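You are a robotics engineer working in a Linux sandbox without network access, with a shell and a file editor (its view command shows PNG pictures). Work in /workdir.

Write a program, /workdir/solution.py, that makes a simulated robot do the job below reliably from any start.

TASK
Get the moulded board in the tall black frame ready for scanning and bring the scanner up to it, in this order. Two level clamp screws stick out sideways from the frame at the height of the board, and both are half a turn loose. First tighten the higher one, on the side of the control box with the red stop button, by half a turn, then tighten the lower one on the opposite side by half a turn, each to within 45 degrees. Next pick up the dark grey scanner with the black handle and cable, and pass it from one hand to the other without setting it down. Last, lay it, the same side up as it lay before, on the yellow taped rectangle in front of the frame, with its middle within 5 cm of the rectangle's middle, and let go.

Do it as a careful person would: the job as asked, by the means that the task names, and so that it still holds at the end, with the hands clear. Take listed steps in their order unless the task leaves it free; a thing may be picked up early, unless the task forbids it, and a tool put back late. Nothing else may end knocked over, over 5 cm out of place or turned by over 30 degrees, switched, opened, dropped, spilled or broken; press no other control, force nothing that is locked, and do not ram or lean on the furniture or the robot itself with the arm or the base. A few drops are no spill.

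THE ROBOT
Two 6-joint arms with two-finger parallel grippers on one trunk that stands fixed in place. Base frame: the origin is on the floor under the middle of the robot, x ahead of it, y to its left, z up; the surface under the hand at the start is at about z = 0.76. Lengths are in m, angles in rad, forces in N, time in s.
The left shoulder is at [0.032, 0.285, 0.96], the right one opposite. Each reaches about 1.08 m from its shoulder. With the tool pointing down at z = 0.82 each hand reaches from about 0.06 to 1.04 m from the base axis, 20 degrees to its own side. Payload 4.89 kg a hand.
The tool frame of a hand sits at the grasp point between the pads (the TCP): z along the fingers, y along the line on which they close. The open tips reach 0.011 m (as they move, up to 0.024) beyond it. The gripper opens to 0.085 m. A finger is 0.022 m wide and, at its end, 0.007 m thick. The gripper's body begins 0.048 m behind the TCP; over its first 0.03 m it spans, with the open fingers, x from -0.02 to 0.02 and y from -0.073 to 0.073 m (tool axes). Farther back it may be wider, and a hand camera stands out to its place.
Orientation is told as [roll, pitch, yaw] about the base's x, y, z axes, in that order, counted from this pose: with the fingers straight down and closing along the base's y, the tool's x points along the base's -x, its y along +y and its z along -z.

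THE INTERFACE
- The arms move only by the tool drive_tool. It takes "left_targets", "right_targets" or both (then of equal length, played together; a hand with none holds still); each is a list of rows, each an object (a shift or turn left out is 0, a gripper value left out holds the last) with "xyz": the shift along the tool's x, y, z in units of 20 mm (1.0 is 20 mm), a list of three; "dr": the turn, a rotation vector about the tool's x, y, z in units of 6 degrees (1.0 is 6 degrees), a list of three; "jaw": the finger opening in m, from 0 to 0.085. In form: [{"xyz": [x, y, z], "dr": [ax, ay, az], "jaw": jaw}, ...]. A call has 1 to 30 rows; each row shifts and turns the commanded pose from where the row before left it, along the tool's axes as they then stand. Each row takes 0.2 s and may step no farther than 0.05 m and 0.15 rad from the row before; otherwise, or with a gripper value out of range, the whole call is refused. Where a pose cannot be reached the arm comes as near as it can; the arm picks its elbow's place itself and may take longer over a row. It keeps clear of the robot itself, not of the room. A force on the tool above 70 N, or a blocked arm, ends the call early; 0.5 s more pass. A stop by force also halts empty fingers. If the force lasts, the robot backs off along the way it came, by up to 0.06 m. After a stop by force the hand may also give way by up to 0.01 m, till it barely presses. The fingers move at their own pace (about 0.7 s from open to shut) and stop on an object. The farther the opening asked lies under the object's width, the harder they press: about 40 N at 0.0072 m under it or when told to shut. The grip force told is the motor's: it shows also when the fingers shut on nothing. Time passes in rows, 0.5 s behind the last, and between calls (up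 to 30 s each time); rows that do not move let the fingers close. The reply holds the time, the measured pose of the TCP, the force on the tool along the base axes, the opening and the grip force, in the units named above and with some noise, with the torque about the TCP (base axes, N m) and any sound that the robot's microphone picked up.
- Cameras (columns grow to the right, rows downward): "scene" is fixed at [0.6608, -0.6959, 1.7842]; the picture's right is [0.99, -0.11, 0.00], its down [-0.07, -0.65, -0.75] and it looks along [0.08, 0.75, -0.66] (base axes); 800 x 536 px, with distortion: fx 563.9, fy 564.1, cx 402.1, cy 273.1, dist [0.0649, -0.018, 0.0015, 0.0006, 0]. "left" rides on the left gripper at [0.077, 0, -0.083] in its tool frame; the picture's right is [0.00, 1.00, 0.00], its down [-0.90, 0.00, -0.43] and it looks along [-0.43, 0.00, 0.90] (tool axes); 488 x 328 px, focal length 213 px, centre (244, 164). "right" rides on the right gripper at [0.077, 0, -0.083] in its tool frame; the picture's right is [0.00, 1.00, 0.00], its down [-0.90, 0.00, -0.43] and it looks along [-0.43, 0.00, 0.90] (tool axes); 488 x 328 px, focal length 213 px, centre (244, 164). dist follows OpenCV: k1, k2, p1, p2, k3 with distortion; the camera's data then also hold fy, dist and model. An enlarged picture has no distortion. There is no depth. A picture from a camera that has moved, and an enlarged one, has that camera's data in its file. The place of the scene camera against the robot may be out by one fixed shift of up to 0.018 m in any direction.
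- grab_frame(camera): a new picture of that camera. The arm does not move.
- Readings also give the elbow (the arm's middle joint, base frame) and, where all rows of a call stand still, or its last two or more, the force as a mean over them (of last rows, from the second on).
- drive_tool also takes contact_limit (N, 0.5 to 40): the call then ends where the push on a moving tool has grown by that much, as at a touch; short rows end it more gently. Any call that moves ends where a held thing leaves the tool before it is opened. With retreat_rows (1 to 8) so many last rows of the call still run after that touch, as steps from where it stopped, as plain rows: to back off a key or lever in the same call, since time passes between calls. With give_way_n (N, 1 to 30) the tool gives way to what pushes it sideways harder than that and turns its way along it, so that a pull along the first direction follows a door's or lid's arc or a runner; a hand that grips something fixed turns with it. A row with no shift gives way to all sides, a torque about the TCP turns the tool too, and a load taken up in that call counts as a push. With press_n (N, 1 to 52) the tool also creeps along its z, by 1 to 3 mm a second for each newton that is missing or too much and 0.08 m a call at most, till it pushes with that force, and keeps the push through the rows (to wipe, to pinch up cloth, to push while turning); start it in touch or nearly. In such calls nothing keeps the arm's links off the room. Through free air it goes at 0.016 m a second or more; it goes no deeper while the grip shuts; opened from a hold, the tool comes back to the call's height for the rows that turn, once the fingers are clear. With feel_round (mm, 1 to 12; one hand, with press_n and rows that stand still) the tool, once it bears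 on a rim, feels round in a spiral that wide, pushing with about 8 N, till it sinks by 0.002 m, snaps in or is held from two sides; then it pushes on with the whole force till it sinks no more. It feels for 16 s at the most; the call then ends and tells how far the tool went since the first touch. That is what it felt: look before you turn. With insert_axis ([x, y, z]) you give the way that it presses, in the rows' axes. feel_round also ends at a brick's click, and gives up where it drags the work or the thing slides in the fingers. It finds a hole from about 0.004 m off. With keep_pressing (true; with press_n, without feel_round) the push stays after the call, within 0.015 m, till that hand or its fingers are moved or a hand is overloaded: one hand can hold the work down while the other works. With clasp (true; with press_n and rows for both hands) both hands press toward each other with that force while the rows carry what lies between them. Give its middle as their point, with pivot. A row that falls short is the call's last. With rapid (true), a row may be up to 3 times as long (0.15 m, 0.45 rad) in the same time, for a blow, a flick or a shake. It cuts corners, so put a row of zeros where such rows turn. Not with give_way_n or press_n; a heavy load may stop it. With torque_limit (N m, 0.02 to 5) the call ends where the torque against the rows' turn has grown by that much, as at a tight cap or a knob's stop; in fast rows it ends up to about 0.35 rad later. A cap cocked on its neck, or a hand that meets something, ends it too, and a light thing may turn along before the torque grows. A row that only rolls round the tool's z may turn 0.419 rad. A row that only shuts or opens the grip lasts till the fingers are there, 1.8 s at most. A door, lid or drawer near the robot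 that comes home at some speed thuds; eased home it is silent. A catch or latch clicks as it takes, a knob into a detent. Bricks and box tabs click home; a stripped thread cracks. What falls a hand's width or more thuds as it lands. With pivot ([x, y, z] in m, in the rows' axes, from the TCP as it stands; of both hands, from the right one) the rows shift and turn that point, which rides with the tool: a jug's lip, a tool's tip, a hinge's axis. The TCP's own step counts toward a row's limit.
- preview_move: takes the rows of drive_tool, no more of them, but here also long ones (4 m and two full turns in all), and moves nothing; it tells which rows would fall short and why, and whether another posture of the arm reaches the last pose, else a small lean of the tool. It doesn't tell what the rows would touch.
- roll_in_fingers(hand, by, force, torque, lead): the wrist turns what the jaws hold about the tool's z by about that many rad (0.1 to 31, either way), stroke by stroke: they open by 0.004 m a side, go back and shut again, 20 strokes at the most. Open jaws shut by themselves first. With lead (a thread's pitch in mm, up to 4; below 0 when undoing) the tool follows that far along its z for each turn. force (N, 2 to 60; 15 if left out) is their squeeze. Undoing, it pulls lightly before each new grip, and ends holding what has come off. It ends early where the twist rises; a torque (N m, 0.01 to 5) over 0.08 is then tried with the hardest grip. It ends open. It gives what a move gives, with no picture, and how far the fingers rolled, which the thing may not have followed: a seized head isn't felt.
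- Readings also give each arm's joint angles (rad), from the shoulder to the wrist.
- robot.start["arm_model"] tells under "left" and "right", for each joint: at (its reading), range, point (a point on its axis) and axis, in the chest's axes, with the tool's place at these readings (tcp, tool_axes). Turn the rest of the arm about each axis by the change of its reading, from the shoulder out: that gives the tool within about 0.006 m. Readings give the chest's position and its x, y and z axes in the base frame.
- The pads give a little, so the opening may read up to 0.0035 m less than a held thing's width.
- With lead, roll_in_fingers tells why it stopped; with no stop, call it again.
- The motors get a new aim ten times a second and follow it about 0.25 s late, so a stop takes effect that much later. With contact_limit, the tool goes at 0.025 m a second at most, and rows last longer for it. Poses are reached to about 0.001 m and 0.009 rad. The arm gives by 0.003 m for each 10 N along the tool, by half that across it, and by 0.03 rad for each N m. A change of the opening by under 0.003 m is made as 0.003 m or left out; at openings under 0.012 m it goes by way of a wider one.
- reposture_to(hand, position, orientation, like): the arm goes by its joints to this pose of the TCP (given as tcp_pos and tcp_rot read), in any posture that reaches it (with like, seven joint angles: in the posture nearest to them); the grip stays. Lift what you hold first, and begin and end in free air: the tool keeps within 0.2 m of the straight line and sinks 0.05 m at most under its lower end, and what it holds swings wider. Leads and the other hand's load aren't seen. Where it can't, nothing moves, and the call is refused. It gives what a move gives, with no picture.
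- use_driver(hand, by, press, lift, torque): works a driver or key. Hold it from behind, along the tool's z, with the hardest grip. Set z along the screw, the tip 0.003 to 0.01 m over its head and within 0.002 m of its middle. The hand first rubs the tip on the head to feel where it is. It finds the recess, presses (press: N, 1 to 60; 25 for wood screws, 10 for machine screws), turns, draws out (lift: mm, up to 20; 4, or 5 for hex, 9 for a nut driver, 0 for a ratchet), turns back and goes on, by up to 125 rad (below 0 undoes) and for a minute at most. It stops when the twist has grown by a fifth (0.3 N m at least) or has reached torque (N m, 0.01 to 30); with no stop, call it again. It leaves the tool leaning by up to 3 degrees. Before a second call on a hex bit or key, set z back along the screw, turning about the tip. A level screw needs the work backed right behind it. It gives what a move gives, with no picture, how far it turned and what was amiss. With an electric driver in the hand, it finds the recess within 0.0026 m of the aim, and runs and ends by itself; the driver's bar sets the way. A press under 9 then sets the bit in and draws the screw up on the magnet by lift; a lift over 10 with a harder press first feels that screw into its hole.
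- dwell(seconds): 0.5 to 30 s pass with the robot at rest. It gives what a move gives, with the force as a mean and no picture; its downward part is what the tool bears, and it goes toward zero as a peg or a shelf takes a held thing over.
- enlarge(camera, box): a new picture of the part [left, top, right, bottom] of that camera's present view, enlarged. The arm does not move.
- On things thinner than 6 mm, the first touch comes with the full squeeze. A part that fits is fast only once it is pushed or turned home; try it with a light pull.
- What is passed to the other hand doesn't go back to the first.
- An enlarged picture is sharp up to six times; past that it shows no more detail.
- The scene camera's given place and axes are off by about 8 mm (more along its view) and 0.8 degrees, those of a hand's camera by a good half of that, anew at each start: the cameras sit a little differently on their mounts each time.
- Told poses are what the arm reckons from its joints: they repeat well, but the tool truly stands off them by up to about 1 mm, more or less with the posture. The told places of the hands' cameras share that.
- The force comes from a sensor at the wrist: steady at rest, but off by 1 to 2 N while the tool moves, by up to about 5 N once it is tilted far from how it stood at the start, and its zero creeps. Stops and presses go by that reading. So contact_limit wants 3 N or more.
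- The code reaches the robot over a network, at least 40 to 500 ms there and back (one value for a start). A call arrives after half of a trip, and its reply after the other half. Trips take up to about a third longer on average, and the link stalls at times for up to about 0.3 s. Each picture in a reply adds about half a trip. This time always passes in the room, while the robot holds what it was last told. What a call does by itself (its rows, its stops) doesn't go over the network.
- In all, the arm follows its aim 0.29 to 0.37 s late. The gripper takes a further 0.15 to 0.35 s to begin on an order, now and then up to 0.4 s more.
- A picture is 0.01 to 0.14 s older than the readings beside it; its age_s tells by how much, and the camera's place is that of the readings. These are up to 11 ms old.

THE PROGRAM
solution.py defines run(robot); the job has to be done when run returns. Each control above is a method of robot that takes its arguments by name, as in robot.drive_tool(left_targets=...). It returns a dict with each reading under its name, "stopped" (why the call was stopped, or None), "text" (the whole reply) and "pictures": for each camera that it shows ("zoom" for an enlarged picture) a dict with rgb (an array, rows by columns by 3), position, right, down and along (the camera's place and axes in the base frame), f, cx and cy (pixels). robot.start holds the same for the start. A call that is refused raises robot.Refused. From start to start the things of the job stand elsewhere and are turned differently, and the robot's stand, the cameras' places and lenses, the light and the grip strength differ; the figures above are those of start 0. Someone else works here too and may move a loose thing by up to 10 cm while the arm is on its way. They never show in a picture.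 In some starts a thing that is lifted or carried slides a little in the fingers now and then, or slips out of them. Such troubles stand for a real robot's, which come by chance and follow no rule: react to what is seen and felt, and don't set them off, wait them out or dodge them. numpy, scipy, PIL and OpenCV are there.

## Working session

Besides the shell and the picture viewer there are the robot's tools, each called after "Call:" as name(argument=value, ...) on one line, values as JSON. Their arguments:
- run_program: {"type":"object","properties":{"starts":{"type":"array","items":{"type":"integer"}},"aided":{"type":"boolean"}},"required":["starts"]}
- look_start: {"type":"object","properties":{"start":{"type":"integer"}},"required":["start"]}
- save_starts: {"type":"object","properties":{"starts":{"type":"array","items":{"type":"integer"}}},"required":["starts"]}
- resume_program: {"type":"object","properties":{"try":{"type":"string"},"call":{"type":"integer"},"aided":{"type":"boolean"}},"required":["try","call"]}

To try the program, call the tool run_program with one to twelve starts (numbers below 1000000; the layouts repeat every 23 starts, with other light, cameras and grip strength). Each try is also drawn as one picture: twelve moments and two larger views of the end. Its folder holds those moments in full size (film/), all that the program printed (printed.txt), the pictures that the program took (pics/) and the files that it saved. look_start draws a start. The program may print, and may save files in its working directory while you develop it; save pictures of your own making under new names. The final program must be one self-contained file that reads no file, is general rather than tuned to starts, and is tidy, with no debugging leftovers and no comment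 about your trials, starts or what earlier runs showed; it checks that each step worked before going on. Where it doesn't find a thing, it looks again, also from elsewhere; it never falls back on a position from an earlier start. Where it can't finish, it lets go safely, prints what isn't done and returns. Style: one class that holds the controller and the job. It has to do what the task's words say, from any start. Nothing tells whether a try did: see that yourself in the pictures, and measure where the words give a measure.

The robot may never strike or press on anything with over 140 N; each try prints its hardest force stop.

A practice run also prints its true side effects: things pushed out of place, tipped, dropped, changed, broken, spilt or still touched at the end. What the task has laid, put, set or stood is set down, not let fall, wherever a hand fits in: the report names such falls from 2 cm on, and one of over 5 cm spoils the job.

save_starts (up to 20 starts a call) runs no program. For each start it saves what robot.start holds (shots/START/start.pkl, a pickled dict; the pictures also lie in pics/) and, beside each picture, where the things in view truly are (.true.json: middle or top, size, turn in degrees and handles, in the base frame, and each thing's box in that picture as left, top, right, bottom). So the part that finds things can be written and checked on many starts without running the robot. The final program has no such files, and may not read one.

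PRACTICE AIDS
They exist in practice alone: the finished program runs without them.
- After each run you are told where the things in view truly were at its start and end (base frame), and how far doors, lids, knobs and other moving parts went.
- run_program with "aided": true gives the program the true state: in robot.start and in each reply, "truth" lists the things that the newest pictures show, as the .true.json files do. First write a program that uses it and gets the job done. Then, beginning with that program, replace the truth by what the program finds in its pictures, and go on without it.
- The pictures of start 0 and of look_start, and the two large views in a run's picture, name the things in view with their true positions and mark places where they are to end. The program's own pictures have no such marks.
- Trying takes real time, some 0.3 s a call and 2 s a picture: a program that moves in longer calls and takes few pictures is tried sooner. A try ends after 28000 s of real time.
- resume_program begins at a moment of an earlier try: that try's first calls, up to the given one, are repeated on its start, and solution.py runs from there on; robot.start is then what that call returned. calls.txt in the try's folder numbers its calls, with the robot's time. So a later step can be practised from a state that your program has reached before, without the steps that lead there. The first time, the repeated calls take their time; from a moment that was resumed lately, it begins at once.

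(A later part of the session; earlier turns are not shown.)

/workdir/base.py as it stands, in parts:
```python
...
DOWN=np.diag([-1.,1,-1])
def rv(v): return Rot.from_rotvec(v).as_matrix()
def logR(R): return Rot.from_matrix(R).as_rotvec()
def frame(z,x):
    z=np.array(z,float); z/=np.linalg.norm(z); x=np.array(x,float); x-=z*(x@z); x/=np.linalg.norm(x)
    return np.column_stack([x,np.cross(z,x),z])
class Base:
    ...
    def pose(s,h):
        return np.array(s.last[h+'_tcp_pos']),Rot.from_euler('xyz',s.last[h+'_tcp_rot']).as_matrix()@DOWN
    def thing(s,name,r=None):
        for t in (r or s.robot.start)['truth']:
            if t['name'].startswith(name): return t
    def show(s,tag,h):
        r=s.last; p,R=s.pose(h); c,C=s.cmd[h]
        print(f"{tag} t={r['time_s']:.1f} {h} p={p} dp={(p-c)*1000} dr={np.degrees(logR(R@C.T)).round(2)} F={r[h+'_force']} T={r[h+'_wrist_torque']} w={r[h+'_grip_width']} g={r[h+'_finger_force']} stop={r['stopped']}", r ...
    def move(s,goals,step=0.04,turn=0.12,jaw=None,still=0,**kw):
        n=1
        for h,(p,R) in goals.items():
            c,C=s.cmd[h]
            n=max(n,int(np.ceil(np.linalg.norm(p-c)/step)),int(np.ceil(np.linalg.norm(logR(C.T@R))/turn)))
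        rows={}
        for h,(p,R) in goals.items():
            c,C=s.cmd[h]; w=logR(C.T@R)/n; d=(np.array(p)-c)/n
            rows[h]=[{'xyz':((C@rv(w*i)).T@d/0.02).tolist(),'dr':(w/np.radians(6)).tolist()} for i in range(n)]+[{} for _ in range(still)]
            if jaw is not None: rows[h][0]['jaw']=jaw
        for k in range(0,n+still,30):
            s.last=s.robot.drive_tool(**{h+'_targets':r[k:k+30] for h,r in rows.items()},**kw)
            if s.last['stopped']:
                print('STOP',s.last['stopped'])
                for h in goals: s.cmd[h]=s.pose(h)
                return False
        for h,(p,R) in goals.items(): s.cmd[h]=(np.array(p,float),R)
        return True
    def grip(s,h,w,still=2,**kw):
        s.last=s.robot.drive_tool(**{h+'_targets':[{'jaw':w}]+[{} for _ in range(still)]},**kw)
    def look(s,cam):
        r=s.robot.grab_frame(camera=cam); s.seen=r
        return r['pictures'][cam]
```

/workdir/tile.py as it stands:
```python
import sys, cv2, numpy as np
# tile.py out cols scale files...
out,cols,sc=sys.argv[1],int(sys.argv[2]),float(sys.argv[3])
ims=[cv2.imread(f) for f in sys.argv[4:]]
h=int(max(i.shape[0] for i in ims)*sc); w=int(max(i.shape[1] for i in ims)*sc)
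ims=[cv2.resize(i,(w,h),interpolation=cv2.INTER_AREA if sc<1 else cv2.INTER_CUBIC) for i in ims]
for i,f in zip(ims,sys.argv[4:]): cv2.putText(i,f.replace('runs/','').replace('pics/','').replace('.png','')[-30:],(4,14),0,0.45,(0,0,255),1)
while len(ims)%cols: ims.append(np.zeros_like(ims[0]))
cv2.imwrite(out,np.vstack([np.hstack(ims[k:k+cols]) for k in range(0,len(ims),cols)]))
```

```bash
cd /workdir; head -23 runs/006_start2/printed.txt | sed -e "s/'name': 'scanner tool head', //; s/'size': \[[^]]*\], //" | cut -c1-200; ls runs/006_start2/pics/*.png | xargs -n1 basename | tr '\n' ' '; P=runs/006_start2/pics;  python3 tile.py view/t.png 3 1.0 $(ls $P/0*_right.png | tail -n +2)
```

```text
H1 above t=6.1 right p=[0.6965 0.0188 0.8966] dp=[-0.2595  0.2928 -0.4   ] dr=[-0.13  0.16 -0.32] F=[0.4, 0.8, 0.3] T=[-0.12, 0.05, 0.0] w=0.0603 g=0.0 stop=None 
at t=11.5 right p=[0.6968 0.0186 0.7977] dp=[0.0405 0.0928 0.7   ] dr=[-0.01  0.11 -0.32] F=[0.0, 0.3, -0.2] T=[-0.04, -0.01, -0.01] w=0.0603 g=0.0 stop=None 
grip t=13.8 right p=[0.697  0.0186 0.7975] dp=[0.2405 0.0928 0.5   ] dr=[-0.01  0.11 -0.09] F=[0.7, 0.2, 0.0] T=[0.17, 0.0, 0.1] w=0.0315 g=27.7 stop=None 
   truth {'centre': [0.681, 0.025, 0.792], 'yaw': 6.0, 'tilt': 0, 'foot_top_z': [0.76, 0.824]}
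lift t=17.1 right p=[0.6964 0.0187 0.8369] dp=[-0.3595  0.1928 -0.1   ] dr=[-0.11 -0.01 -0.09] F=[-0.7, 1.2, -8.0] T=[-0.27, -0.05, -0.09] w=0.0315 g=27.1 stop=None 
   truth {'centre': [0.681, 0.027, 0.83], 'yaw': 6.0, 'tilt': 27, 'foot_top_z': [0.756, 0.903]}
dwell t=28.1 right p=[0.6964 0.0187 0.8372] dp=[-0.3595  0.1928  0.2   ] dr=[ 0.11  0.01 -0.09] F=[-0.6, 0.7, -6.3] T=[-0.11, 0.16, -0.01] w=0.0315 g=27.9 stop=None 
   truth {'centre': [0.681, 0.027, 0.83], 'yaw': 6.0, 'tilt': 27, 'foot_top_z': [0.756, 0.904]}
down t=31.9 right p=[0.6967 0.0181 0.7985] dp=[-0.0595 -0.4072  1.5   ] dr=[ 0.57  0.06 -0.09] F=[0.2, -1.5, -2.3] T=[0.08, -0.04, 0.04] w=0.0315 g=28.0 stop=None 
open t=34.6 right p=[0.6966 0.0182 0.798 ] dp=[-0.1595 -0.3072  1.    ] dr=[0.79 0.2  0.03] F=[0.0, -0.1, 0.0] T=[0.01, -0.03, 0.01] w=0.06 g=0.0 stop=None 
   truth {'centre': [0.681, 0.025, 0.792], 'yaw': 6.0, 'tilt': 0, 'foot_top_z': [0.76, 0.824]}
N above t=40.4 right p=[0.6463 0.0788 0.8971] dp=[0.0993 0.1436 0.1   ] dr=[ 0.17  0.02 -0.1 ] F=[0.4, -0.3, -0.3] T=[0.05, 0.04, -0.02] w=0.0852 g=0.1 stop=None 
at t=45.9 right p=[0.6463 0.079  0.7971] dp=[0.0993 0.3436 0.1   ] dr=[ 0.17  0.02 -0.1 ] F=[0.0, 0.7, 0.7] T=[-0.09, -0.02, -0.01] w=0.0852 g=0.0 stop=None 
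grip t=47.9 right p=[0.6466 0.0789 0.7981] dp=[0.3993 0.2436 1.1   ] dr=[ 0.    0.   -0.39] F=[0.5, 0.5, 2.5] T=[-0.16, -0.02, -0.07] w=0.0744 g=27.2 stop=None 
   truth {'centre': [0.681, 0.026, 0.792], 'yaw': 6.0, 'tilt': 0, 'foot_top_z': [0.76, 0.824]}
lift t=51.2 right p=[0.6464 0.0787 0.8378] dp=[0.1993 0.0436 0.8   ] dr=[0.22 0.14 0.02] F=[0.5, -0.3, -8.7] T=[0.1, 0.07, -0.1] w=0.0735 g=25.1 stop=None 
   truth {'centre': [0.678, 0.027, 0.817], 'yaw': 8.0, 'tilt': 18, 'foot_top_z': [0.746, 0.887]}
dwell t=62.3 right p=[0.6465 0.0789 0.8377] dp=[0.2993 0.2436 0.7   ] dr=[ 0.13 -0.1   0.02] F=[-0.3, 0.2, -8.0] T=[0.15, 0.06, -0.01] w=0.0735 g=25.3 stop=None 
   truth {'centre': [0.678, 0.027, 0.817], 'yaw': 8.0, 'tilt': 18, 'foot_top_z': [0.747, 0.887]}
STOP stopped in row 7 (right hand): the force on the tool changed by as much as was asked; the commanded pose now lies on the row's line, as far along as the tool got
down t=65.7 right p=[0.6464 0.079  0.8046] dp=[0. 0. 0.] dr=[0. 0. 0.] F=[0.7, 1.4, -7.4] T=[0.05, 0.17, -0.01] w=0.0732 g=25.2 stop=stopped in row 7 (right hand): the force on the tool changed by as 
open t=67.5 right p=[0.6464 0.079  0.8047] dp=[0.  0.  0.1] dr=[0. 0. 0.] F=[-0.5, 0.2, 0.2] T=[-0.03, -0.1, 0.0] w=0.0849 g=0.0 stop=None 
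   truth {'centre': [0.679, 0.027, 0.792], 'yaw': 8.0, 'tilt': 0, 'foot_top_z': [0.76, 0.824]}
000_left.png 000_right.png 000_scene.png 007_right.png 008_scene.png 010_scene.png 013_scene.png 014_right.png 019_scene.png 024_right.png 025_scene.png 027_scene.png 030_scene.png 031_right.png 036_scene.png 041_right.png 042_scene.png 044_scene.png 047_scene.png 048_right.png 053_scene.png 
```

View /workdir/view/t.png

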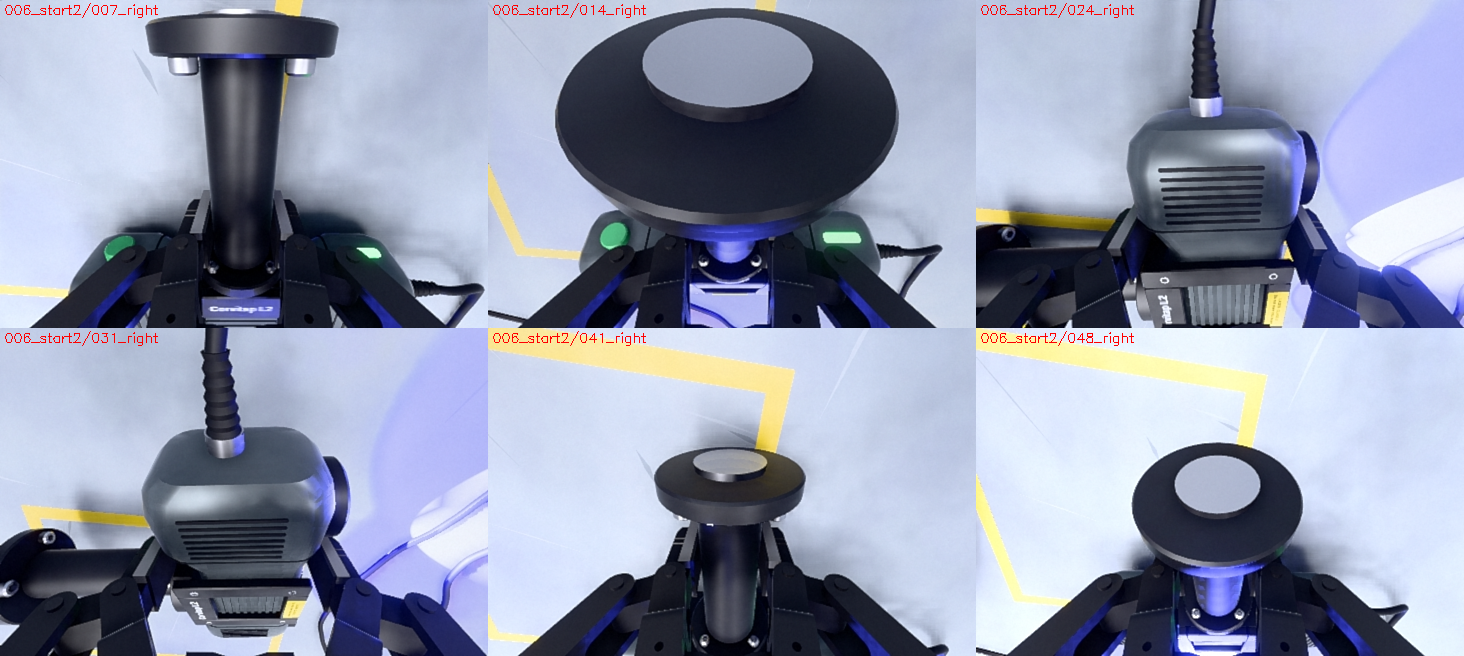

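```bash
cd /workdir; cat > e4.py <<'E'
def run(robot):
    b=Base(robot)
    b.move({'left':(np.array([0.4,0.45,1.25]),DOWN)})
    h='right'
    sc=b.thing('scanner')
    def tr():
        b.look('scene'); t=b.thing('scanner tool',b.seen); print('   truth',t['centre'],t['yaw'],t['tilt'],t['foot_top_z']); return t
    def D(deg,r):
        a=np.radians(deg); n=np.array([-np.sin(a),0,np.cos(a)])
        return (f'D{deg}_{r}',np.array([0.014,0.052,0])+n*(r+0.014),frame(-n,[1,0,0]),0.085)
    for name,loc,Rl,w in (D(0,0.019),D(45,0.019),D(45,0.028),D(60,0.019),D(60,0.028)):
        c=np.array(sc['centre']); Y=rv([0,0,np.radians(sc['yaw'])])
        p=c+Y@loc; R=Y@Rl
        b.move({h:(p-R[:,2]*0.12,R)},jaw=w)
        b.move({h:(p-R[:,2]*0.04,R)},jaw=w,still=4); b.show(name+' above',h)
        b.move({h:(p,R)},still=3,contact_limit=10); b.show('at',h)
        b.look(h)
        b.grip(h,0,still=3); b.show('grip',h); tr()
        p,R=b.cmd[h]
        b.move({h:(p+[0,0,0.03],R)},step=0.008,still=10); b.show('lift',h); tr()
        b.look(h)
        b.move({h:(p,R)},step=0.008,still=3,contact_limit=20); b.show('down',h)
        b.grip(h,w)
        b.move({h:(p-R[:,2]*0.12,R)}); sc=tr()
E
cat base.py e4.py > solution.py
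```

```text
(no output)
```

Call:
run_program(starts=[4], aided=true)

```text
start 4: the program ran to its end; ended at 94 s after 66 calls; force stops 1, the hardest at 70 N; side effects: none; picture: runs/007_start4/film.png
truly, at the start (base frame, m): upper clamp screw middle [1.066, 0.232, 1.168], turned to 180.0 degrees (shut 0.0, open 720.0); lower clamp screw middle [1.065, -0.24, 1.121], turned to 180.0 degrees (shut 0.0, open 720.0); scanner tool head middle [0.558, 0.02, 0.792], turned 88.0 degrees; taped scan spot top [0.795, 0.02, 0.76], turned -90.0 degrees
truly, at the end (base frame, m): upper clamp screw middle [1.066, 0.232, 1.168], turned to 180.0 degrees (shut 0.0, open 720.0); lower clamp screw middle [1.065, -0.24, 1.121], turned to 180.0 degrees (shut 0.0, open 720.0); scanner tool head middle [0.512, 0.019, 0.792], turned 83.0 degrees; taped scan spot top [0.795, 0.02, 0.76], turned -90.0 degrees; scan button middle [0.507, 0.107, 0.789], slid to -0.0 (shut 0.0, open 0.003); scanner lead middle [0.6, 0.144, 0.778]; target plate middle [0.61, -0.4, 0.764], turned -90.0 degrees; power switch middle [0.563, 0.503, 0.841], turned to 13.0 degrees (shut -13.0, open 13.0); save button middle [0.555, 0.55, 0.842], slid to -0.0 (shut 0.0, open 0.003)
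truly, parts that move: upper clamp screw turns from 0 (shut) to 720 (open) degrees: 180 at the start, 180 to 180 on the way, 180 at the end; lower clamp screw turns from 0 (shut) to 720 (open) degrees: 180 at the start, 180 to 180 on the way, 180 at the end; power switch turns from -13 (shut) to 13 (open) degrees: 13 at the start, 13 to 13 on the way, 13 at the end; save button slides from 0 (shut) to 3 (open) mm: -0 at the start, -0 to -0 on the way, -0 at the end; scan button slides from 0 (shut) to 3 (open) mm: -0 at the start, -0 to -0 on the way, -0 at the end
0.792] 84.0 0 [0.76, 0.824]
STOP stopped in row 5 (right hand): the force on the tool changed by as much as was asked; the commanded pose now lies on the row's line, as far along as the tool got
down t=53.3 right p=[0.4839 0.0059 0.8397] dp=[0. 0. 0.] dr=[0. 0. 0.] F=[1.8, 0.6, 3.4] T=[-0.11, 0.09, 0.11] w=0.0 g=33.2 stop=stopped in row 5 (right hand): the force on the tool changed by as much as was asked; the commanded pose now lies on the row's line, as far along as the tool got 
   truth [0.508, 0.023, 0.792] 84.0 0 [0.76, 0.824]
D60_0.019 above t=60.2 right p=[ 0.4513 -0.0203  0.8285] dp=[0.16   0.2147 0.    ] dr=[-0.45  0.19 -0.07] F=[0.8, -1.0, 1.8] T=[-0.15, 0.05, 0.06] w=0.0851 g=0.1 stop=None 
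at t=63.1 right p=[0.455  0.0138 0.8077] dp=[ 0.239  -0.1365 -0.8   ] dr=[-0.45  0.19 -0.07] F=[1.2, -1.2, 1.7] T=[-0.12, 0.05, 0.12] w=0.0851 g=0.1 stop=None 
grip t=65.3 right p=[0.4548 0.0137 0.8079] dp=[ 0.039  -0.2365 -0.6   ] dr=[-0.45  0.19  0.05] F=[1.8, -1.0, 1.7] T=[0.11, 0.21, 0.22] w=0.0803 g=40.6 stop=None 
   truth [0.508, 0.023, 0.792] 84.0 0 [0.76, 0.824]
lift t=68.9 right p=[0.4547 0.0143 0.838 ] dp=[-0.061   0.3635 -0.5   ] dr=[-0.53  0.55 -0.05] F=[1.1, -0.8, -9.3] T=[-0.35, 0.21, 0.09] w=0.0803 g=39.5 stop=None 
   truth [0.508, 0.023, 0.82] 85.0 6 [0.774, 0.867]
down t=71.7 right p=[0.4551 0.0129 0.8098] dp=[ 0.339  -1.0365  1.3   ] dr=[ 0.09 -0.1  -0.06] F=[0.8, -2.6, 0.2] T=[-0.23, 0.04, 0.17] w=0.0803 g=39.9 stop=None 
   truth [0.508, 0.02, 0.792] 84.0 0 [0.76, 0.824]
D60_0.028 above t=78.7 right p=[ 0.4505 -0.031   0.833 ] dp=[ 0.1747  0.2663 -0.    ] dr=[-0.37  0.39  0.22] F=[1.2, -1.2, 1.2] T=[-0.07, 0.06, 0.13] w=0.0851 g=0.0 stop=None 
at t=81.6 right p=[0.4538 0.0035 0.8125] dp=[-0.1462  0.315  -0.5   ] dr=[-0.37  0.39  0.11] F=[1.6, -0.7, 1.3] T=[-0.11, 0.08, 0.16] w=0.0851 g=0.1 stop=None 
grip t=83.8 right p=[0.4535 0.0033 0.813 ] dp=[-0.4462  0.115  -0.    ] dr=[-0.37  0.39  0.22] F=[1.0, -0.3, 1.5] T=[-0.11, -0.02, 0.04] w=0.0736 g=40.9 stop=None 
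   truth [0.512, 0.021, 0.792] 84.0 0 [0.76, 0.824]
lift t=87.4 right p=[0.4542 0.0031 0.8424] dp=[ 0.2538 -0.085  -0.6   ] dr=[-0.39  0.25 -0.02] F=[1.5, -0.5, -9.2] T=[-0.48, 0.28, 0.13] w=0.0733 g=38.6 stop=None 
   truth [0.511, 0.02, 0.817] 85.0 10 [0.763, 0.872]
down t=90.2 right p=[0.4537 0.0023 0.8144] dp=[-0.2462 -0.885   1.4   ] dr=[ 0.42 -0.92  0.03] F=[0.2, -3.2, 2.5] T=[0.02, -0.46, 0.17] w=0.0733 g=38.6 stop=None 
   truth [0.512, 0.019, 0.792] 83.0 0 [0.76, 0.824]
```

```bash
cd /workdir; cut -c1-190 runs/007_start4/printed.txt | head -28; P=runs/007_start4/pics;  python3 tile.py view/t.png 4 1.0 $(ls $P/0*_right.png | tail -n +2)
```

```text
D0_0.019 above t=7.2 right p=[0.5061 0.0356 0.8644] dp=[-0.4203 -0.2062 -0.6   ] dr=[-0.11  0.    0.1 ] F=[-0.1, -0.2, 0.1] T=[0.02, -0.02, 0.0] w=0.0851 g=0.0 stop=None 
at t=10.1 right p=[0.5057 0.0359 0.8247] dp=[-0.8203  0.0938 -0.3   ] dr=[-0.11  0.    0.1 ] F=[0.1, 0.3, 0.4] T=[-0.03, 0.0, 0.02] w=0.0851 g=0.1 stop=None 
grip t=12.7 right p=[0.5092 0.0363 0.8388] dp=[ 2.6797  0.4938 13.8   ] dr=[ 0.13  0.51 -0.13] F=[-0.2, -0.3, 3.8] T=[0.06, 0.07, -0.02] w=0.0 g=26.8 stop=stopped in row 4 (right hand): the 
   truth [0.528, 0.023, 0.792] 88.0 0 [0.76, 0.824]
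lift t=16.4 right p=[0.5089 0.0363 0.867 ] dp=[ 2.3797  0.4938 12.    ] dr=[ 0.19  0.39 -0.13] F=[0.2, 0.0, -0.2] T=[-0.01, 0.03, 0.0] w=0.0 g=26.4 stop=None 
   truth [0.528, 0.023, 0.792] 88.0 0 [0.76, 0.824]
down t=19.1 right p=[0.5089 0.0364 0.8391] dp=[ 2.3797  0.5938 14.1   ] dr=[ 0.19  0.39 -0.13] F=[-1.0, -1.2, 4.0] T=[0.05, 0.02, 0.01] w=0.0 g=26.5 stop=None 
   truth [0.528, 0.023, 0.792] 88.0 0 [0.76, 0.824]
D45_0.019 above t=26.7 right p=[ 0.4774 -0.0124  0.8559] dp=[ 2.6812  0.3811 12.2812] dr=[ 0.34  0.39 -0.01] F=[0.9, -1.3, 1.1] T=[0.01, 0.07, 0.07] w=0.0848 g=0.0 stop=None 
at t=29.6 right p=[0.4783 0.0161 0.8274] dp=[ 2.5941  0.6141 12.0655] dr=[ 0.34  0.39 -0.01] F=[0.9, -0.8, 1.9] T=[-0.11, 0.09, 0.06] w=0.0848 g=0.3 stop=None 
grip t=31.8 right p=[0.4778 0.0155 0.8282] dp=[ 2.0941  0.0141 12.8655] dr=[0.24 0.72 0.03] F=[0.1, -0.9, 5.1] T=[-0.06, 0.38, -0.09] w=0.0733 g=40.5 stop=None 
   truth [0.534, 0.024, 0.792] 89.0 0 [0.76, 0.824]
lift t=35.4 right p=[0.479  0.0157 0.8578] dp=[ 3.2941  0.2141 12.4655] dr=[-0.    0.49  0.13] F=[1.3, -0.5, -8.7] T=[-0.15, 0.25, 0.05] w=0.0733 g=41.1 stop=None 
   truth [0.534, 0.018, 0.819] 89.0 19 [0.751, 0.887]
down t=38.2 right p=[0.4781 0.0141 0.8303] dp=[ 2.3941 -1.3859 14.9655] dr=[0.39 0.19 0.13] F=[-0.1, -3.3, 2.0] T=[-0.09, 0.15, 0.1] w=0.0733 g=40.5 stop=None 
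   truth [0.534, 0.021, 0.792] 89.0 0 [0.76, 0.824]
D45_0.028 above t=45.0 right p=[ 0.4837 -0.0221  0.8621] dp=[ 2.4597 -0.0315 12.1172] dr=[ 0.21  0.2  -0.01] F=[1.7, -0.9, 1.3] T=[-0.06, 0.14, 0.14] w=0.0851 g=0.0 stop=None 
at t=47.9 right p=[0.4838 0.0065 0.8336] dp=[ 2.0661  0.2886 11.9015] dr=[ 0.21  0.2  -0.01] F=[1.5, -1.1, 1.2] T=[-0.02, 0.12, 0.13] w=0.0851 g=0.0 stop=None 
grip t=50.1 right p=[0.4865 0.0061 0.8399] dp=[ 4.7661 -0.1114 18.2015] dr=[ 0.44  0.19 -0.18] F=[2.5, 0.6, 4.7] T=[-0.02, 0.06, 0.08] w=0.0 g=30.9 stop=stopped in row 1 (right hand): the he
   truth [0.508, 0.023, 0.792] 84.0 0 [0.76, 0.824]
STOP stopped in row 3 (right hand): the held thing left the tool; the commanded pose is now the measured one
lift t=51.2 right p=[0.4866 0.006  0.8541] dp=[0. 0. 0.] dr=[0. 0. 0.] F=[0.7, -0.6, 0.7] T=[0.0, 0.05, 0.04] w=0.0 g=33.0 stop=stopped in row 3 (right hand): the held thing left the tool; t
   truth [0.508, 0.023, 0.792] 84.0 0 [0.76, 0.824]
STOP stopped in row 5 (right hand): the force on the tool changed by as much as was asked; the commanded pose now lies on the row's line, as far along as the tool got
down t=53.3 right p=[0.4839 0.0059 0.8397] dp=[0. 0. 0.] dr=[0. 0. 0.] F=[1.8, 0.6, 3.4] T=[-0.11, 0.09, 0.11] w=0.0 g=33.2 stop=stopped in row 5 (right hand): the force on the tool changed 
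   truth [0.508, 0.023, 0.792] 84.0 0 [0.76, 0.824]
D60_0.019 above t=60.2 right p=[ 0.4513 -0.0203  0.8285] dp=[0.16   0.2147 0.    ] dr=[-0.45  0.19 -0.07] F=[0.8, -1.0, 1.8] T=[-0.15, 0.05, 0.06] w=0.0851 g=0.1 stop=None 
at t=63.1 right p=[0.455  0.0138 0.8077] dp=[ 0.239  -0.1365 -0.8   ] dr=[-0.45  0.19 -0.07] F=[1.2, -1.2, 1.7] T=[-0.12, 0.05, 0.12] w=0.0851 g=0.1 stop=None 
```

View /workdir/view/t.png

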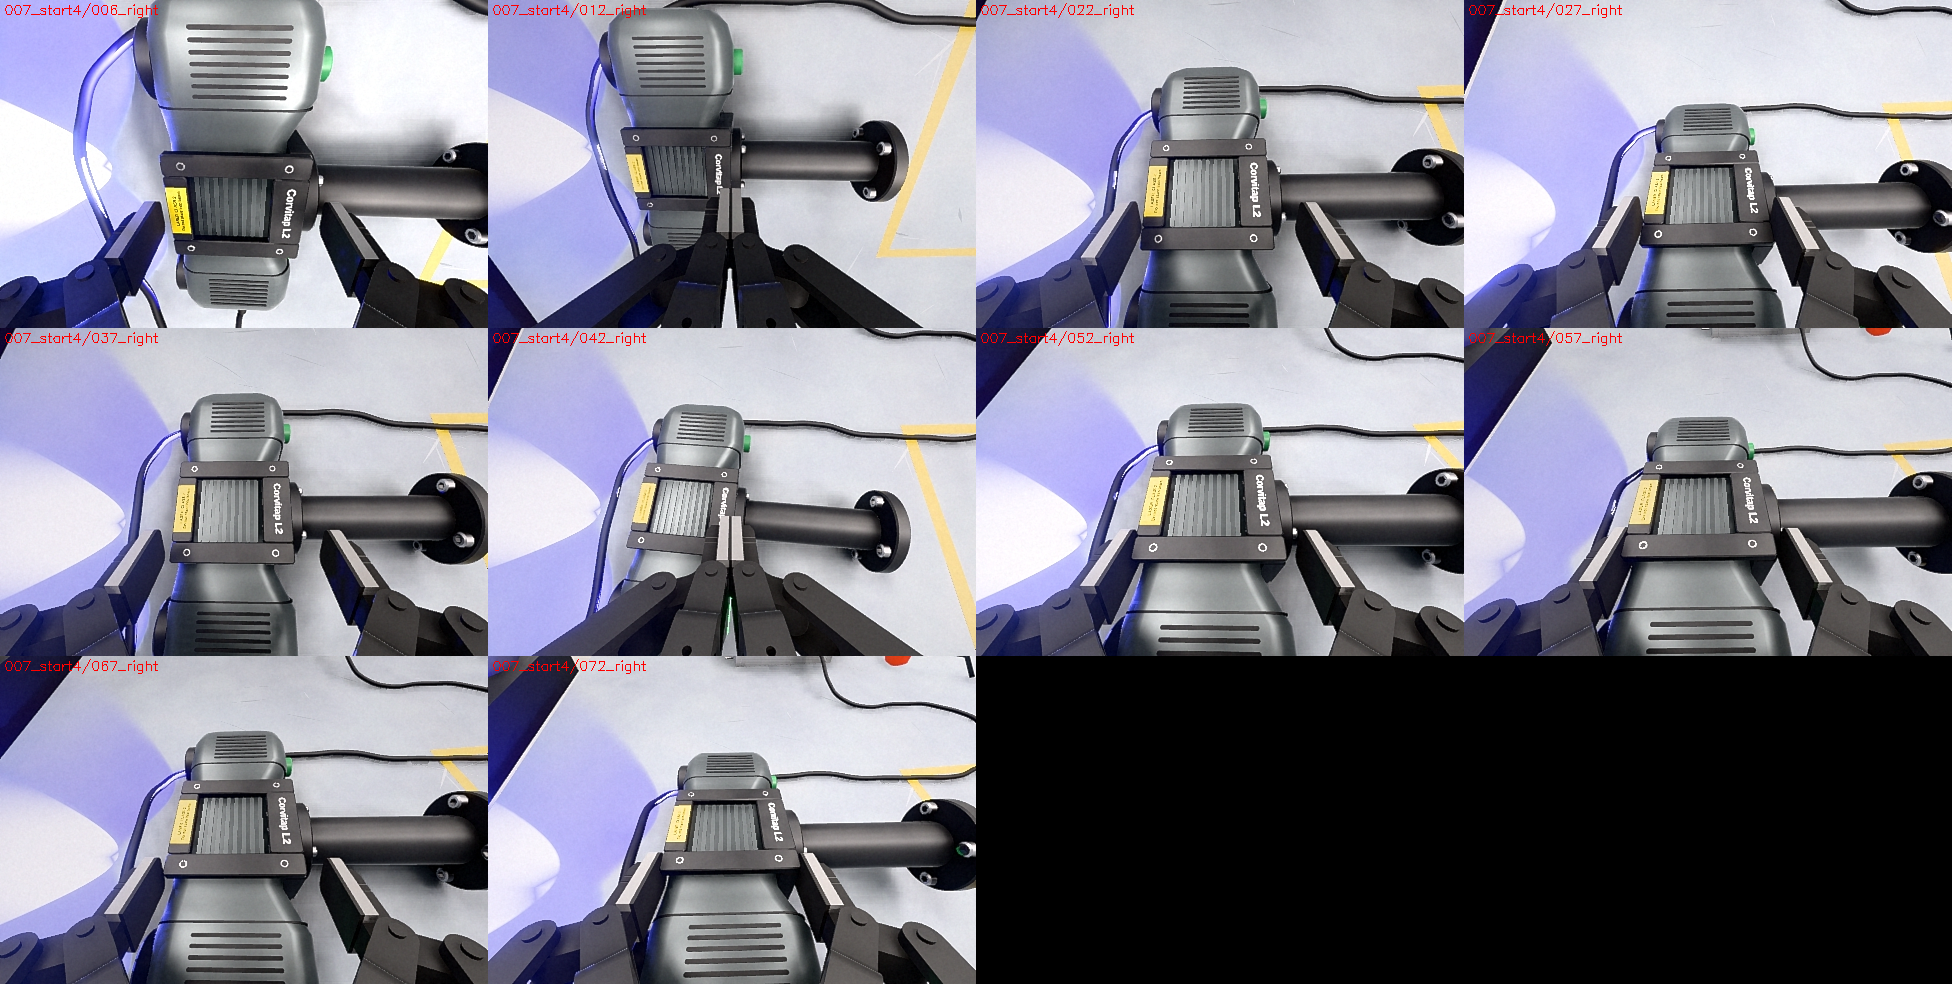

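```bash
cd /workdir; sed -n 3p runs/007_start4/printed.txt; python3 - <<'E'
s=open('base.py').read()
s=s.replace("""[{} for _ in range(still)]},**kw)
""","""[{} for _ in range(still)]},**kw)
        if s.last['stopped']: s.cmd[h]=s.pose(h)
""").replace("stop={r['stopped']}","stop={(r['stopped'] or '')[28:60]}").replace("print('STOP',s.last['stopped'])","pass").replace("dp={(p-c)*1000} dr={np.degrees(logR(R@C.T)).round(2)}","dp={((p-c)*1000).round(1)}")
open('base.py','w').write(s)
E
cat > e5.py <<'E'
def run(robot):
    b=Base(robot)
    b.move({'left':(np.array([0.4,0.45,1.25]),DOWN)})
    h='right'
    sc=b.thing('scanner')
    def tr():
        b.look('scene'); t=b.thing('scanner tool',b.seen); print('   truth',t['centre'],t['yaw'],t['tilt'],t['foot_top_z']); return t
    for name,loc,Rl,w,up in (('H0',[0.014,-0.002,-0.005],frame([0,0,-1],[0,1,0]),0.05,0.1),('H1',[0.014,-0.016,0.0],frame([0,0,-1],[0,1,0]),0.05,0.11)):
        c=np.array(sc['centre']); Y=rv([0,0,np.radians(sc['yaw'])])
        p=c+Y@loc; R=Y@Rl
        b.move({h:(p-R[:,2]*0.12,R)},jaw=w)
        b.move({h:(p-R[:,2]*0.05,R)},jaw=w,still=4); b.show(name+' above',h)
        b.move({h:(p,R)},still=3,contact_limit=10); b.show('at',h)
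        b.grip(h,0,still=3); b.show('grip',h); 
        p,R=b.cmd[h]
        for k in (0.3,0.6,1):
            b.move({h:(p+[0,0,up*k],R)},step=0.008,still=10); b.show('lift',h); tr()
        u=b.seen['pictures']['scene']; d=p+[0,0,up]-u['position']; x,y=u['cx']+u['f']*d@u['right']/(d@u['along']), u['cy']+u['f']*d@u['down']/(d@u['along'])
        robot.enlarge(camera='scene',box=[int(x-120),int(y-90),int(x+120),int(y+70)])
        b.move({h:(p,R)},step=0.008,still=3,contact_limit=30); b.show('down',h)
        if name=='H1':
            for k in range(1,9):
                b.move({h:(p-[0,0,0.002*k],R)},still=3); b.show('push',h)
            b.move({h:(p,R)})
        b.grip(h,w)
        b.move({h:(p-R[:,2]*0.12,R)}); sc=tr()
E
cat base.py e5.py > solution.py
```

```text
grip t=12.7 right p=[0.5092 0.0363 0.8388] dp=[ 2.6797  0.4938 13.8   ] dr=[ 0.13  0.51 -0.13] F=[-0.2, -0.3, 3.8] T=[0.06, 0.07, -0.02] w=0.0 g=26.8 stop=stopped in row 4 (right hand): the force on the tool passed its limit at 70 N (the readings are from after the stop); the commanded pose is now the measured one 
```

Call:
run_program(starts=[0], aided=true)

```text
start 0: the program ran to its end; ended at 86 s after 40 calls; force stops 0; side effects: none; picture: runs/008_start0/film.png
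truly, at the start (base frame, m): upper clamp screw middle [1.066, 0.232, 1.168], turned to 180.0 degrees (shut 0.0, open 720.0); lower clamp screw middle [1.065, -0.24, 1.121], turned to 180.0 degrees (shut 0.0, open 720.0); scanner tool head middle [0.625, -0.045, 0.792], turned 72.0 degrees; taped scan spot top [0.795, 0.02, 0.76], turned -90.0 degrees
truly, at the end (base frame, m): upper clamp screw middle [1.066, 0.232, 1.168], turned to 180.0 degrees (shut 0.0, open 720.0); lower clamp screw middle [1.065, -0.24, 1.121], turned to 180.0 degrees (shut 0.0, open 720.0); scanner tool head middle [0.628, -0.045, 0.792], turned 73.0 degrees; taped scan spot top [0.795, 0.02, 0.76], turned -90.0 degrees; scan button middle [0.638, 0.043, 0.789], slid to -0.0 (shut 0.0, open 0.003); scanner lead middle [0.627, 0.11, 0.767]; target plate middle [0.61, -0.4, 0.764], turned -90.0 degrees; power switch middle [0.563, 0.503, 0.841], turned to 13.0 degrees (shut -13.0, open 13.0); save button middle [0.555, 0.55, 0.842], slid to -0.0 (shut 0.0, open 0.003)
truly, parts that move: upper clamp screw turns from 0 (shut) to 720 (open) degrees: 180 at the start, 180 to 180 on the way, 180 at the end; lower clamp screw turns from 0 (shut) to 720 (open) degrees: 180 at the start, 180 to 180 on the way, 180 at the end; power switch turns from -13 (shut) to 13 (open) degrees: 13 at the start, 13 to 13 on the way, 13 at the end; save button slides from 0 (shut) to 3 (open) mm: -0 at the start, -0 to -0 on the way, -0 at the end; scan button slides from 0 (shut) to 3 (open) mm: -0 at the start, -0 to -0 on the way, -0 at the end
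ght p=[ 0.6318 -0.0317  0.8871] dp=[0.6 0.6 0.1] F=[0.2, 0.4, -9.8] T=[-0.15, -0.39, 0.0] w=0.0312 g=39.7 stop= 
   truth [0.626, -0.044, 0.892] 72.0 5 [0.85, 0.933]
down t=32.8 right p=[ 0.6323 -0.032   0.7898] dp=[1.1 0.3 2.8] F=[2.6, -0.8, -0.1] T=[0.12, 0.39, -0.02] w=0.0312 g=40.1 stop= 
   truth [0.627, -0.045, 0.792] 73.0 0 [0.76, 0.824]
H1 above t=40.8 right p=[ 0.6471 -0.036   0.842 ] dp=[ 0.7  0.3 -0. ] F=[0.2, -0.2, 0.4] T=[0.02, 0.03, 0.02] w=0.0496 g=0.0 stop= 
at t=44.4 right p=[ 0.6473 -0.0358  0.7925] dp=[0.9 0.5 0.5] F=[0.0, -0.1, 0.8] T=[0.02, 0.02, 0.01] w=0.0496 g=0.1 stop= 
grip t=46.7 right p=[ 0.6474 -0.0359  0.7926] dp=[1.  0.4 0.6] F=[-1.4, -1.9, 4.6] T=[-0.02, -0.13, -0.05] w=0.0316 g=40.4 stop= 
lift t=50.6 right p=[ 0.6471 -0.0362  0.8254] dp=[0.7 0.1 0.4] F=[-0.7, 0.1, -8.8] T=[-0.08, -0.4, -0.01] w=0.0316 g=40.0 stop= 
   truth [0.627, -0.045, 0.819] 73.0 19 [0.757, 0.882]
lift t=55.0 right p=[ 0.6472 -0.036   0.8584] dp=[0.8 0.3 0.4] F=[-0.9, -0.3, -6.1] T=[0.06, -0.04, 0.03] w=0.0316 g=40.5 stop= 
   truth [0.628, -0.045, 0.848] 73.0 45 [0.754, 0.942]
lift t=59.6 right p=[ 0.6474 -0.0361  0.9014] dp=[ 1.   0.2 -0.6] F=[0.1, 0.0, -10.4] T=[-0.09, -0.33, -0.03] w=0.0316 g=40.0 stop= 
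   truth [0.628, -0.045, 0.89] 73.0 49 [0.793, 0.988]
down t=66.5 right p=[ 0.6476 -0.0361  0.7945] dp=[1.2 0.2 2.5] F=[3.0, -1.2, -0.4] T=[0.11, 0.41, 0.04] w=0.0316 g=39.4 stop= 
push t=68.3 right p=[ 0.6477 -0.036   0.7941] dp=[1.3 0.3 4.1] F=[-0.1, -1.8, 3.9] T=[0.04, 0.28, 0.0] w=0.0316 g=39.7 stop= 
push t=70.0 right p=[ 0.6477 -0.036   0.7941] dp=[1.3 0.3 6.1] F=[1.5, -1.8, 7.6] T=[0.0, 0.28, 0.07] w=0.0316 g=39.3 stop= 
push t=71.7 right p=[ 0.6476 -0.036   0.794 ] dp=[1.2 0.3 8. ] F=[-0.6, -3.3, 13.0] T=[0.0, 0.16, 0.09] w=0.0316 g=40.0 stop= 
push t=73.4 right p=[ 0.6476 -0.0359  0.794 ] dp=[ 1.2  0.4 10. ] F=[-1.8, -3.7, 16.8] T=[0.2, 0.19, 0.01] w=0.0316 g=39.2 stop= 
push t=75.2 right p=[ 0.6477 -0.036   0.7939] dp=[ 1.3  0.3 11.9] F=[-3.3, -4.7, 21.7] T=[-0.05, 0.1, 0.0] w=0.0316 g=39.9 stop= 
push t=76.9 right p=[ 0.6477 -0.036   0.7939] dp=[ 1.3  0.3 13.9] F=[-3.5, -4.5, 23.2] T=[-0.06, 0.18, 0.12] w=0.0316 g=39.6 stop= 
push t=78.7 right p=[ 0.6477 -0.0359  0.7939] dp=[ 1.3  0.4 15.9] F=[-5.0, -5.2, 27.4] T=[-0.1, 0.05, 0.09] w=0.0316 g=39.5 stop= 
push t=80.4 right p=[ 0.6478 -0.0358  0.7931] dp=[ 1.4  0.5 17.1] F=[-6.3, -6.0, 30.6] T=[-0.05, 0.07, 0.06] w=0.0316 g=40.0 stop= 
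   truth [0.628, -0.045, 0.792] 73.0 0 [0.76, 0.824]
```

```bash
cd /workdir; cut -c1-190 runs/008_start0/printed.txt | head -14; P=runs/008_start0/pics;  python3 tile.py view/t.png 2 0.8 $P/*zoom.png
```

```text
H0 above t=8.1 right p=[ 0.6316 -0.0318  0.8376] dp=[0.4 0.5 0.6] F=[0.3, -0.3, 0.2] T=[0.05, 0.03, -0.01] w=0.0504 g=0.0 stop= 
at t=11.6 right p=[ 0.6316 -0.0316  0.7876] dp=[0.4 0.7 0.6] F=[0.2, -0.2, 1.2] T=[0.01, 0.05, -0.01] w=0.0504 g=0.1 stop= 
grip t=14.0 right p=[ 0.6315 -0.0319  0.7877] dp=[0.3 0.4 0.7] F=[-1.0, -3.3, 2.4] T=[0.03, 0.07, 0.1] w=0.0312 g=40.0 stop= 
lift t=17.7 right p=[ 0.632  -0.0326  0.8172] dp=[ 0.8 -0.3  0.2] F=[0.2, -0.2, -10.6] T=[-0.09, -0.37, -0.04] w=0.0312 g=39.7 stop= 
   truth [0.626, -0.045, 0.822] 72.0 5 [0.781, 0.863]
lift t=21.8 right p=[ 0.6324 -0.0319  0.8465] dp=[ 1.2  0.4 -0.5] F=[-0.3, 0.0, -10.5] T=[-0.1, -0.46, 0.0] w=0.0312 g=39.9 stop= 
   truth [0.626, -0.045, 0.851] 72.0 5 [0.81, 0.892]
lift t=26.4 right p=[ 0.6318 -0.0317  0.8871] dp=[0.6 0.6 0.1] F=[0.2, 0.4, -9.8] T=[-0.15, -0.39, 0.0] w=0.0312 g=39.7 stop= 
   truth [0.626, -0.044, 0.892] 72.0 5 [0.85, 0.933]
down t=32.8 right p=[ 0.6323 -0.032   0.7898] dp=[1.1 0.3 2.8] F=[2.6, -0.8, -0.1] T=[0.12, 0.39, -0.02] w=0.0312 g=40.1 stop= 
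   truth [0.627, -0.045, 0.792] 73.0 0 [0.76, 0.824]
H1 above t=40.8 right p=[ 0.6471 -0.036   0.842 ] dp=[ 0.7  0.3 -0. ] F=[0.2, -0.2, 0.4] T=[0.02, 0.03, 0.02] w=0.0496 g=0.0 stop= 
at t=44.4 right p=[ 0.6473 -0.0358  0.7925] dp=[0.9 0.5 0.5] F=[0.0, -0.1, 0.8] T=[0.02, 0.02, 0.01] w=0.0496 g=0.1 stop= 
grip t=46.7 right p=[ 0.6474 -0.0359  0.7926] dp=[1.  0.4 0.6] F=[-1.4, -1.9, 4.6] T=[-0.02, -0.13, -0.05] w=0.0316 g=40.4 stop= 
```

View /workdir/view/t.png

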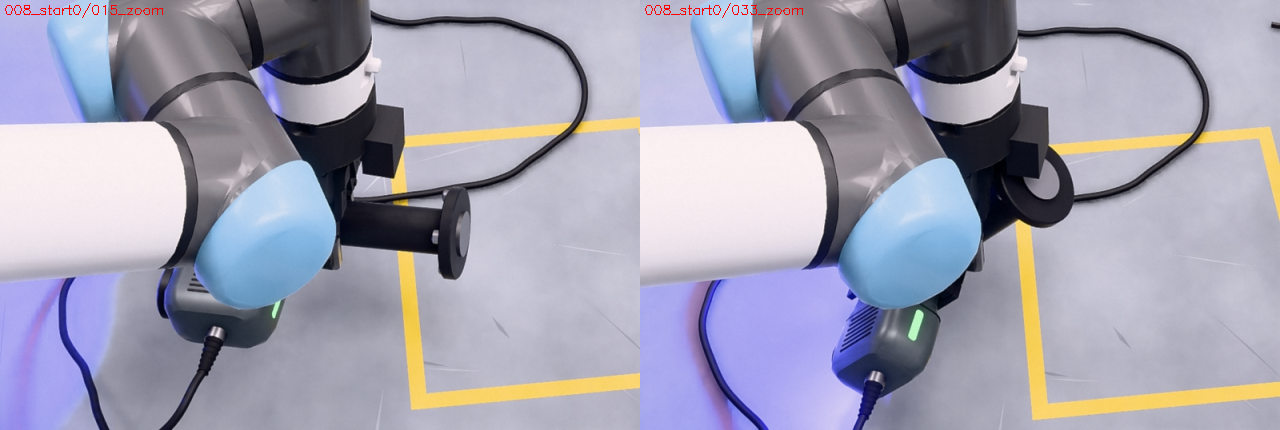

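```bash
cd /workdir; cat > e6.py <<'E'
def run(robot):
    b=Base(robot)
    r=robot.drive_tool(left_targets=[{'jaw':0}]+[{}]*6,right_targets=[{'jaw':0}]+[{}]*6)
    print('GRIP',r['left_finger_force'],r['right_finger_force'])
E
cat base.py e6.py > solution.py
```

```text
(no output)
```

Call:
run_program(starts=[1,3,5,6,7,9], aided=true)

```text
start 1: the program ran to its end; ended at 3 s after 1 calls; force stops 0; side effects: none; picture: runs/009_start1/film.png
truly, at the start (base frame, m): upper clamp screw middle [1.066, 0.232, 1.168], turned to 180.0 degrees (shut 0.0, open 720.0); lower clamp screw middle [1.065, -0.24, 1.121], turned to 180.0 degrees (shut 0.0, open 720.0); scanner tool head middle [0.621, -0.076, 0.792], turned -178.0 degrees; taped scan spot top [0.795, 0.02, 0.76], turned -90.0 degrees
truly, at the end (base frame, m): upper clamp screw middle [1.066, 0.232, 1.168], turned to 180.0 degrees (shut 0.0, open 720.0); lower clamp screw middle [1.065, -0.24, 1.121], turned to 180.0 degrees (shut 0.0, open 720.0); scanner tool head middle [0.621, -0.076, 0.792], turned -178.0 degrees; taped scan spot top [0.795, 0.02, 0.76], turned -90.0 degrees
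truly, parts that move: upper clamp screw turns from 0 (shut) to 720 (open) degrees: 180 at the start, 180 to 180 on the way, 180 at the end; lower clamp screw turns from 0 (shut) to 720 (open) degrees: 180 at the start, 180 to 180 on the way, 180 at the end
GRIP 24.4 21.8

start 3: the program ran to its end; ended at 3 s after 1 calls; force stops 0; side effects: none; picture: runs/009_start3/film.png
truly, at the start (base frame, m): upper clamp screw middle [1.066, 0.232, 1.168], turned to 180.0 degrees (shut 0.0, open 720.0); lower clamp screw middle [1.066, -0.24, 1.121], turned to 180.0 degrees (shut 0.0, open 720.0); scanner tool head middle [0.538, 0.03, 0.792], turned -27.0 degrees; taped scan spot top [0.795, 0.02, 0.76], turned -90.0 degrees
truly, at the end (base frame, m): upper clamp screw middle [1.066, 0.232, 1.168], turned to 180.0 degrees (shut 0.0, open 720.0); lower clamp screw middle [1.066, -0.24, 1.121], turned to 180.0 degrees (shut 0.0, open 720.0); scanner tool head middle [0.538, 0.03, 0.792], turned -27.0 degrees; taped scan spot top [0.795, 0.02, 0.76], turned -90.0 degrees
truly, parts that move: upper clamp screw turns from 0 (shut) to 720 (open) degrees: 180 at the start, 180 to 180 on the way, 180 at the end; lower clamp screw turns from 0 (shut) to 720 (open) degrees: 180 at the start, 180 to 180 on the way, 180 at the end
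GRIP 26.9 27.1

start 5: the program ran to its end; ended at 3 s after 1 calls; force stops 0; side effects: none; picture: runs/009_start5/film.png
truly, at the start (base frame, m): upper clamp screw middle [1.066, 0.232, 1.168], turned to 180.0 degrees (shut 0.0, open 720.0); lower clamp screw middle [1.065, -0.24, 1.121], turned to 180.0 degrees (shut 0.0, open 720.0); scanner tool head middle [0.578, 0.02, 0.792], turned 105.0 degrees; taped scan spot top [0.795, 0.02, 0.76], turned -90.0 degrees
truly, at the end (base frame, m): upper clamp screw middle [1.066, 0.232, 1.168], turned to 180.0 degrees (shut 0.0, open 720.0); lower clamp screw middle [1.065, -0.24, 1.121], turned to 180.0 degrees (shut 0.0, open 720.0); scanner tool head middle [0.578, 0.02, 0.792], turned 105.0 degrees; taped scan spot top [0.795, 0.02, 0.76], turned -90.0 degrees
truly, parts that move: upper clamp screw turns from 0 (shut) to 720 (open) degrees: 180 at the start, 180 to 180 on the way, 180 at the end; lower clamp screw turns from 0 (shut) to 720 (open) degrees: 180 at the start, 180 to 180 on the way, 180 at the end
GRIP 21.4 21.7

start 6: the program ran to its end; ended at 3 s after 1 calls; force stops 0; side effects: none; picture: runs/009_start6/film.png
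truly, at the start (base frame, m): upper clamp screw middle [1.066, 0.232, 1.168], turned to 180.0 degrees (shut 0.0, open 720.0); lower clamp screw middle [1.065, -0.24, 1.121], turned to 180.0 degrees (shut 0.0, open 720.0); scanner tool head middle [0.554, 0.031, 0.792], turned 161.0 degrees; taped scan spot top [0.795, 0.02, 0.76], turned -90.0 degrees
truly, at the end (base frame, m): upper clamp screw middle [1.066, 0.232, 1.168], turned to 180.0 degrees (shut 0.0, open 720.0); lower clamp screw middle [1.065, -0.24, 1.121], turned to 180.0 degrees (shut 0.0, open 720.0); scanner tool head middle [0.554, 0.031, 0.792], turned 161.0 degrees; taped scan spot top [0.795, 0.02, 0.76], turned -90.0 degrees
truly, parts that move: upper clamp screw turns from 0 (shut) to 720 (open) degrees: 180 at the start, 180 to 180 on the way, 180 at the end; lower clamp screw turns from 0 (shut) to 720 (open) degrees: 180 at the start, 180 to 180 on the way, 180 at the end
GRIP 15.9 16.5

start 7: the program ran to its end; ended at 3 s after 1 calls; force stops 0; side effects: none; picture: runs/009_start7/film.png
truly, at the start (base frame, m): upper clamp screw middle [1.066, 0.232, 1.168], turned to 180.0 degrees (shut 0.0, open 720.0); lower clamp screw middle [1.065, -0.24, 1.121], turned to 180.0 degrees (shut 0.0, open 720.0); scanner tool head middle [0.472, -0.076, 0.792], turned -154.0 degrees; taped scan spot top [0.795, 0.02, 0.76], turned -90.0 degrees
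truly, at the end (base frame, m): upper clamp screw middle [1.066, 0.232, 1.168], turned to 180.0 degrees (shut 0.0, open 720.0); lower clamp screw middle [1.065, -0.24, 1.121], turned to 180.0 degrees (shut 0.0, open 720.0); scanner tool head middle [0.472, -0.076, 0.792], turned -154.0 degrees; taped scan spot top [0.795, 0.02, 0.76], turned -90.0 degrees
truly, parts that move: upper clamp screw turns from 0 (shut) to 720 (open) degrees: 180 at the start, 180 to 180 on the way, 180 at the end; lower clamp screw turns from 0 (shut) to 720 (open) degrees: 180 at the start, 180 to 180 on the way, 180 at the end
GRIP 22.7 19.4

start 9: the program ran to its end; ended at 3 s after 1 calls; force stops 0; side effects: none; picture: runs/009_start9/film.png
truly, at the start (base frame, m): upper clamp screw middle [1.066, 0.182, 1.168], turned to 180.0 degrees (shut 0.0, open 720.0); lower clamp screw middle [1.065, -0.29, 1.121], turned to 180.0 degrees (shut 0.0, open 720.0); scanner tool head middle [0.824, -0.135, 0.792], turned 131.0 degrees; taped scan spot top [0.795, -0.03, 0.76], turned -90.0 degrees
truly, at the end (base frame, m): upper clamp screw middle [1.066, 0.182, 1.168], turned to 180.0 degrees (shut 0.0, open 720.0); lower clamp screw middle [1.065, -0.29, 1.121], turned to 180.0 degrees (shut 0.0, open 720.0); scanner tool head middle [0.824, -0.135, 0.792], turned 131.0 degrees; taped scan spot top [0.795, -0.03, 0.76], turned -90.0 degrees
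truly, parts that move: upper clamp screw turns from 0 (shut) to 720 (open) degrees: 180 at the start, 180 to 180 on the way, 180 at the end; lower clamp screw turns from 0 (shut) to 720 (open) degrees: 180 at the start, 180 to 180 on the way, 180 at the end
GRIP 20.0 20.3
```

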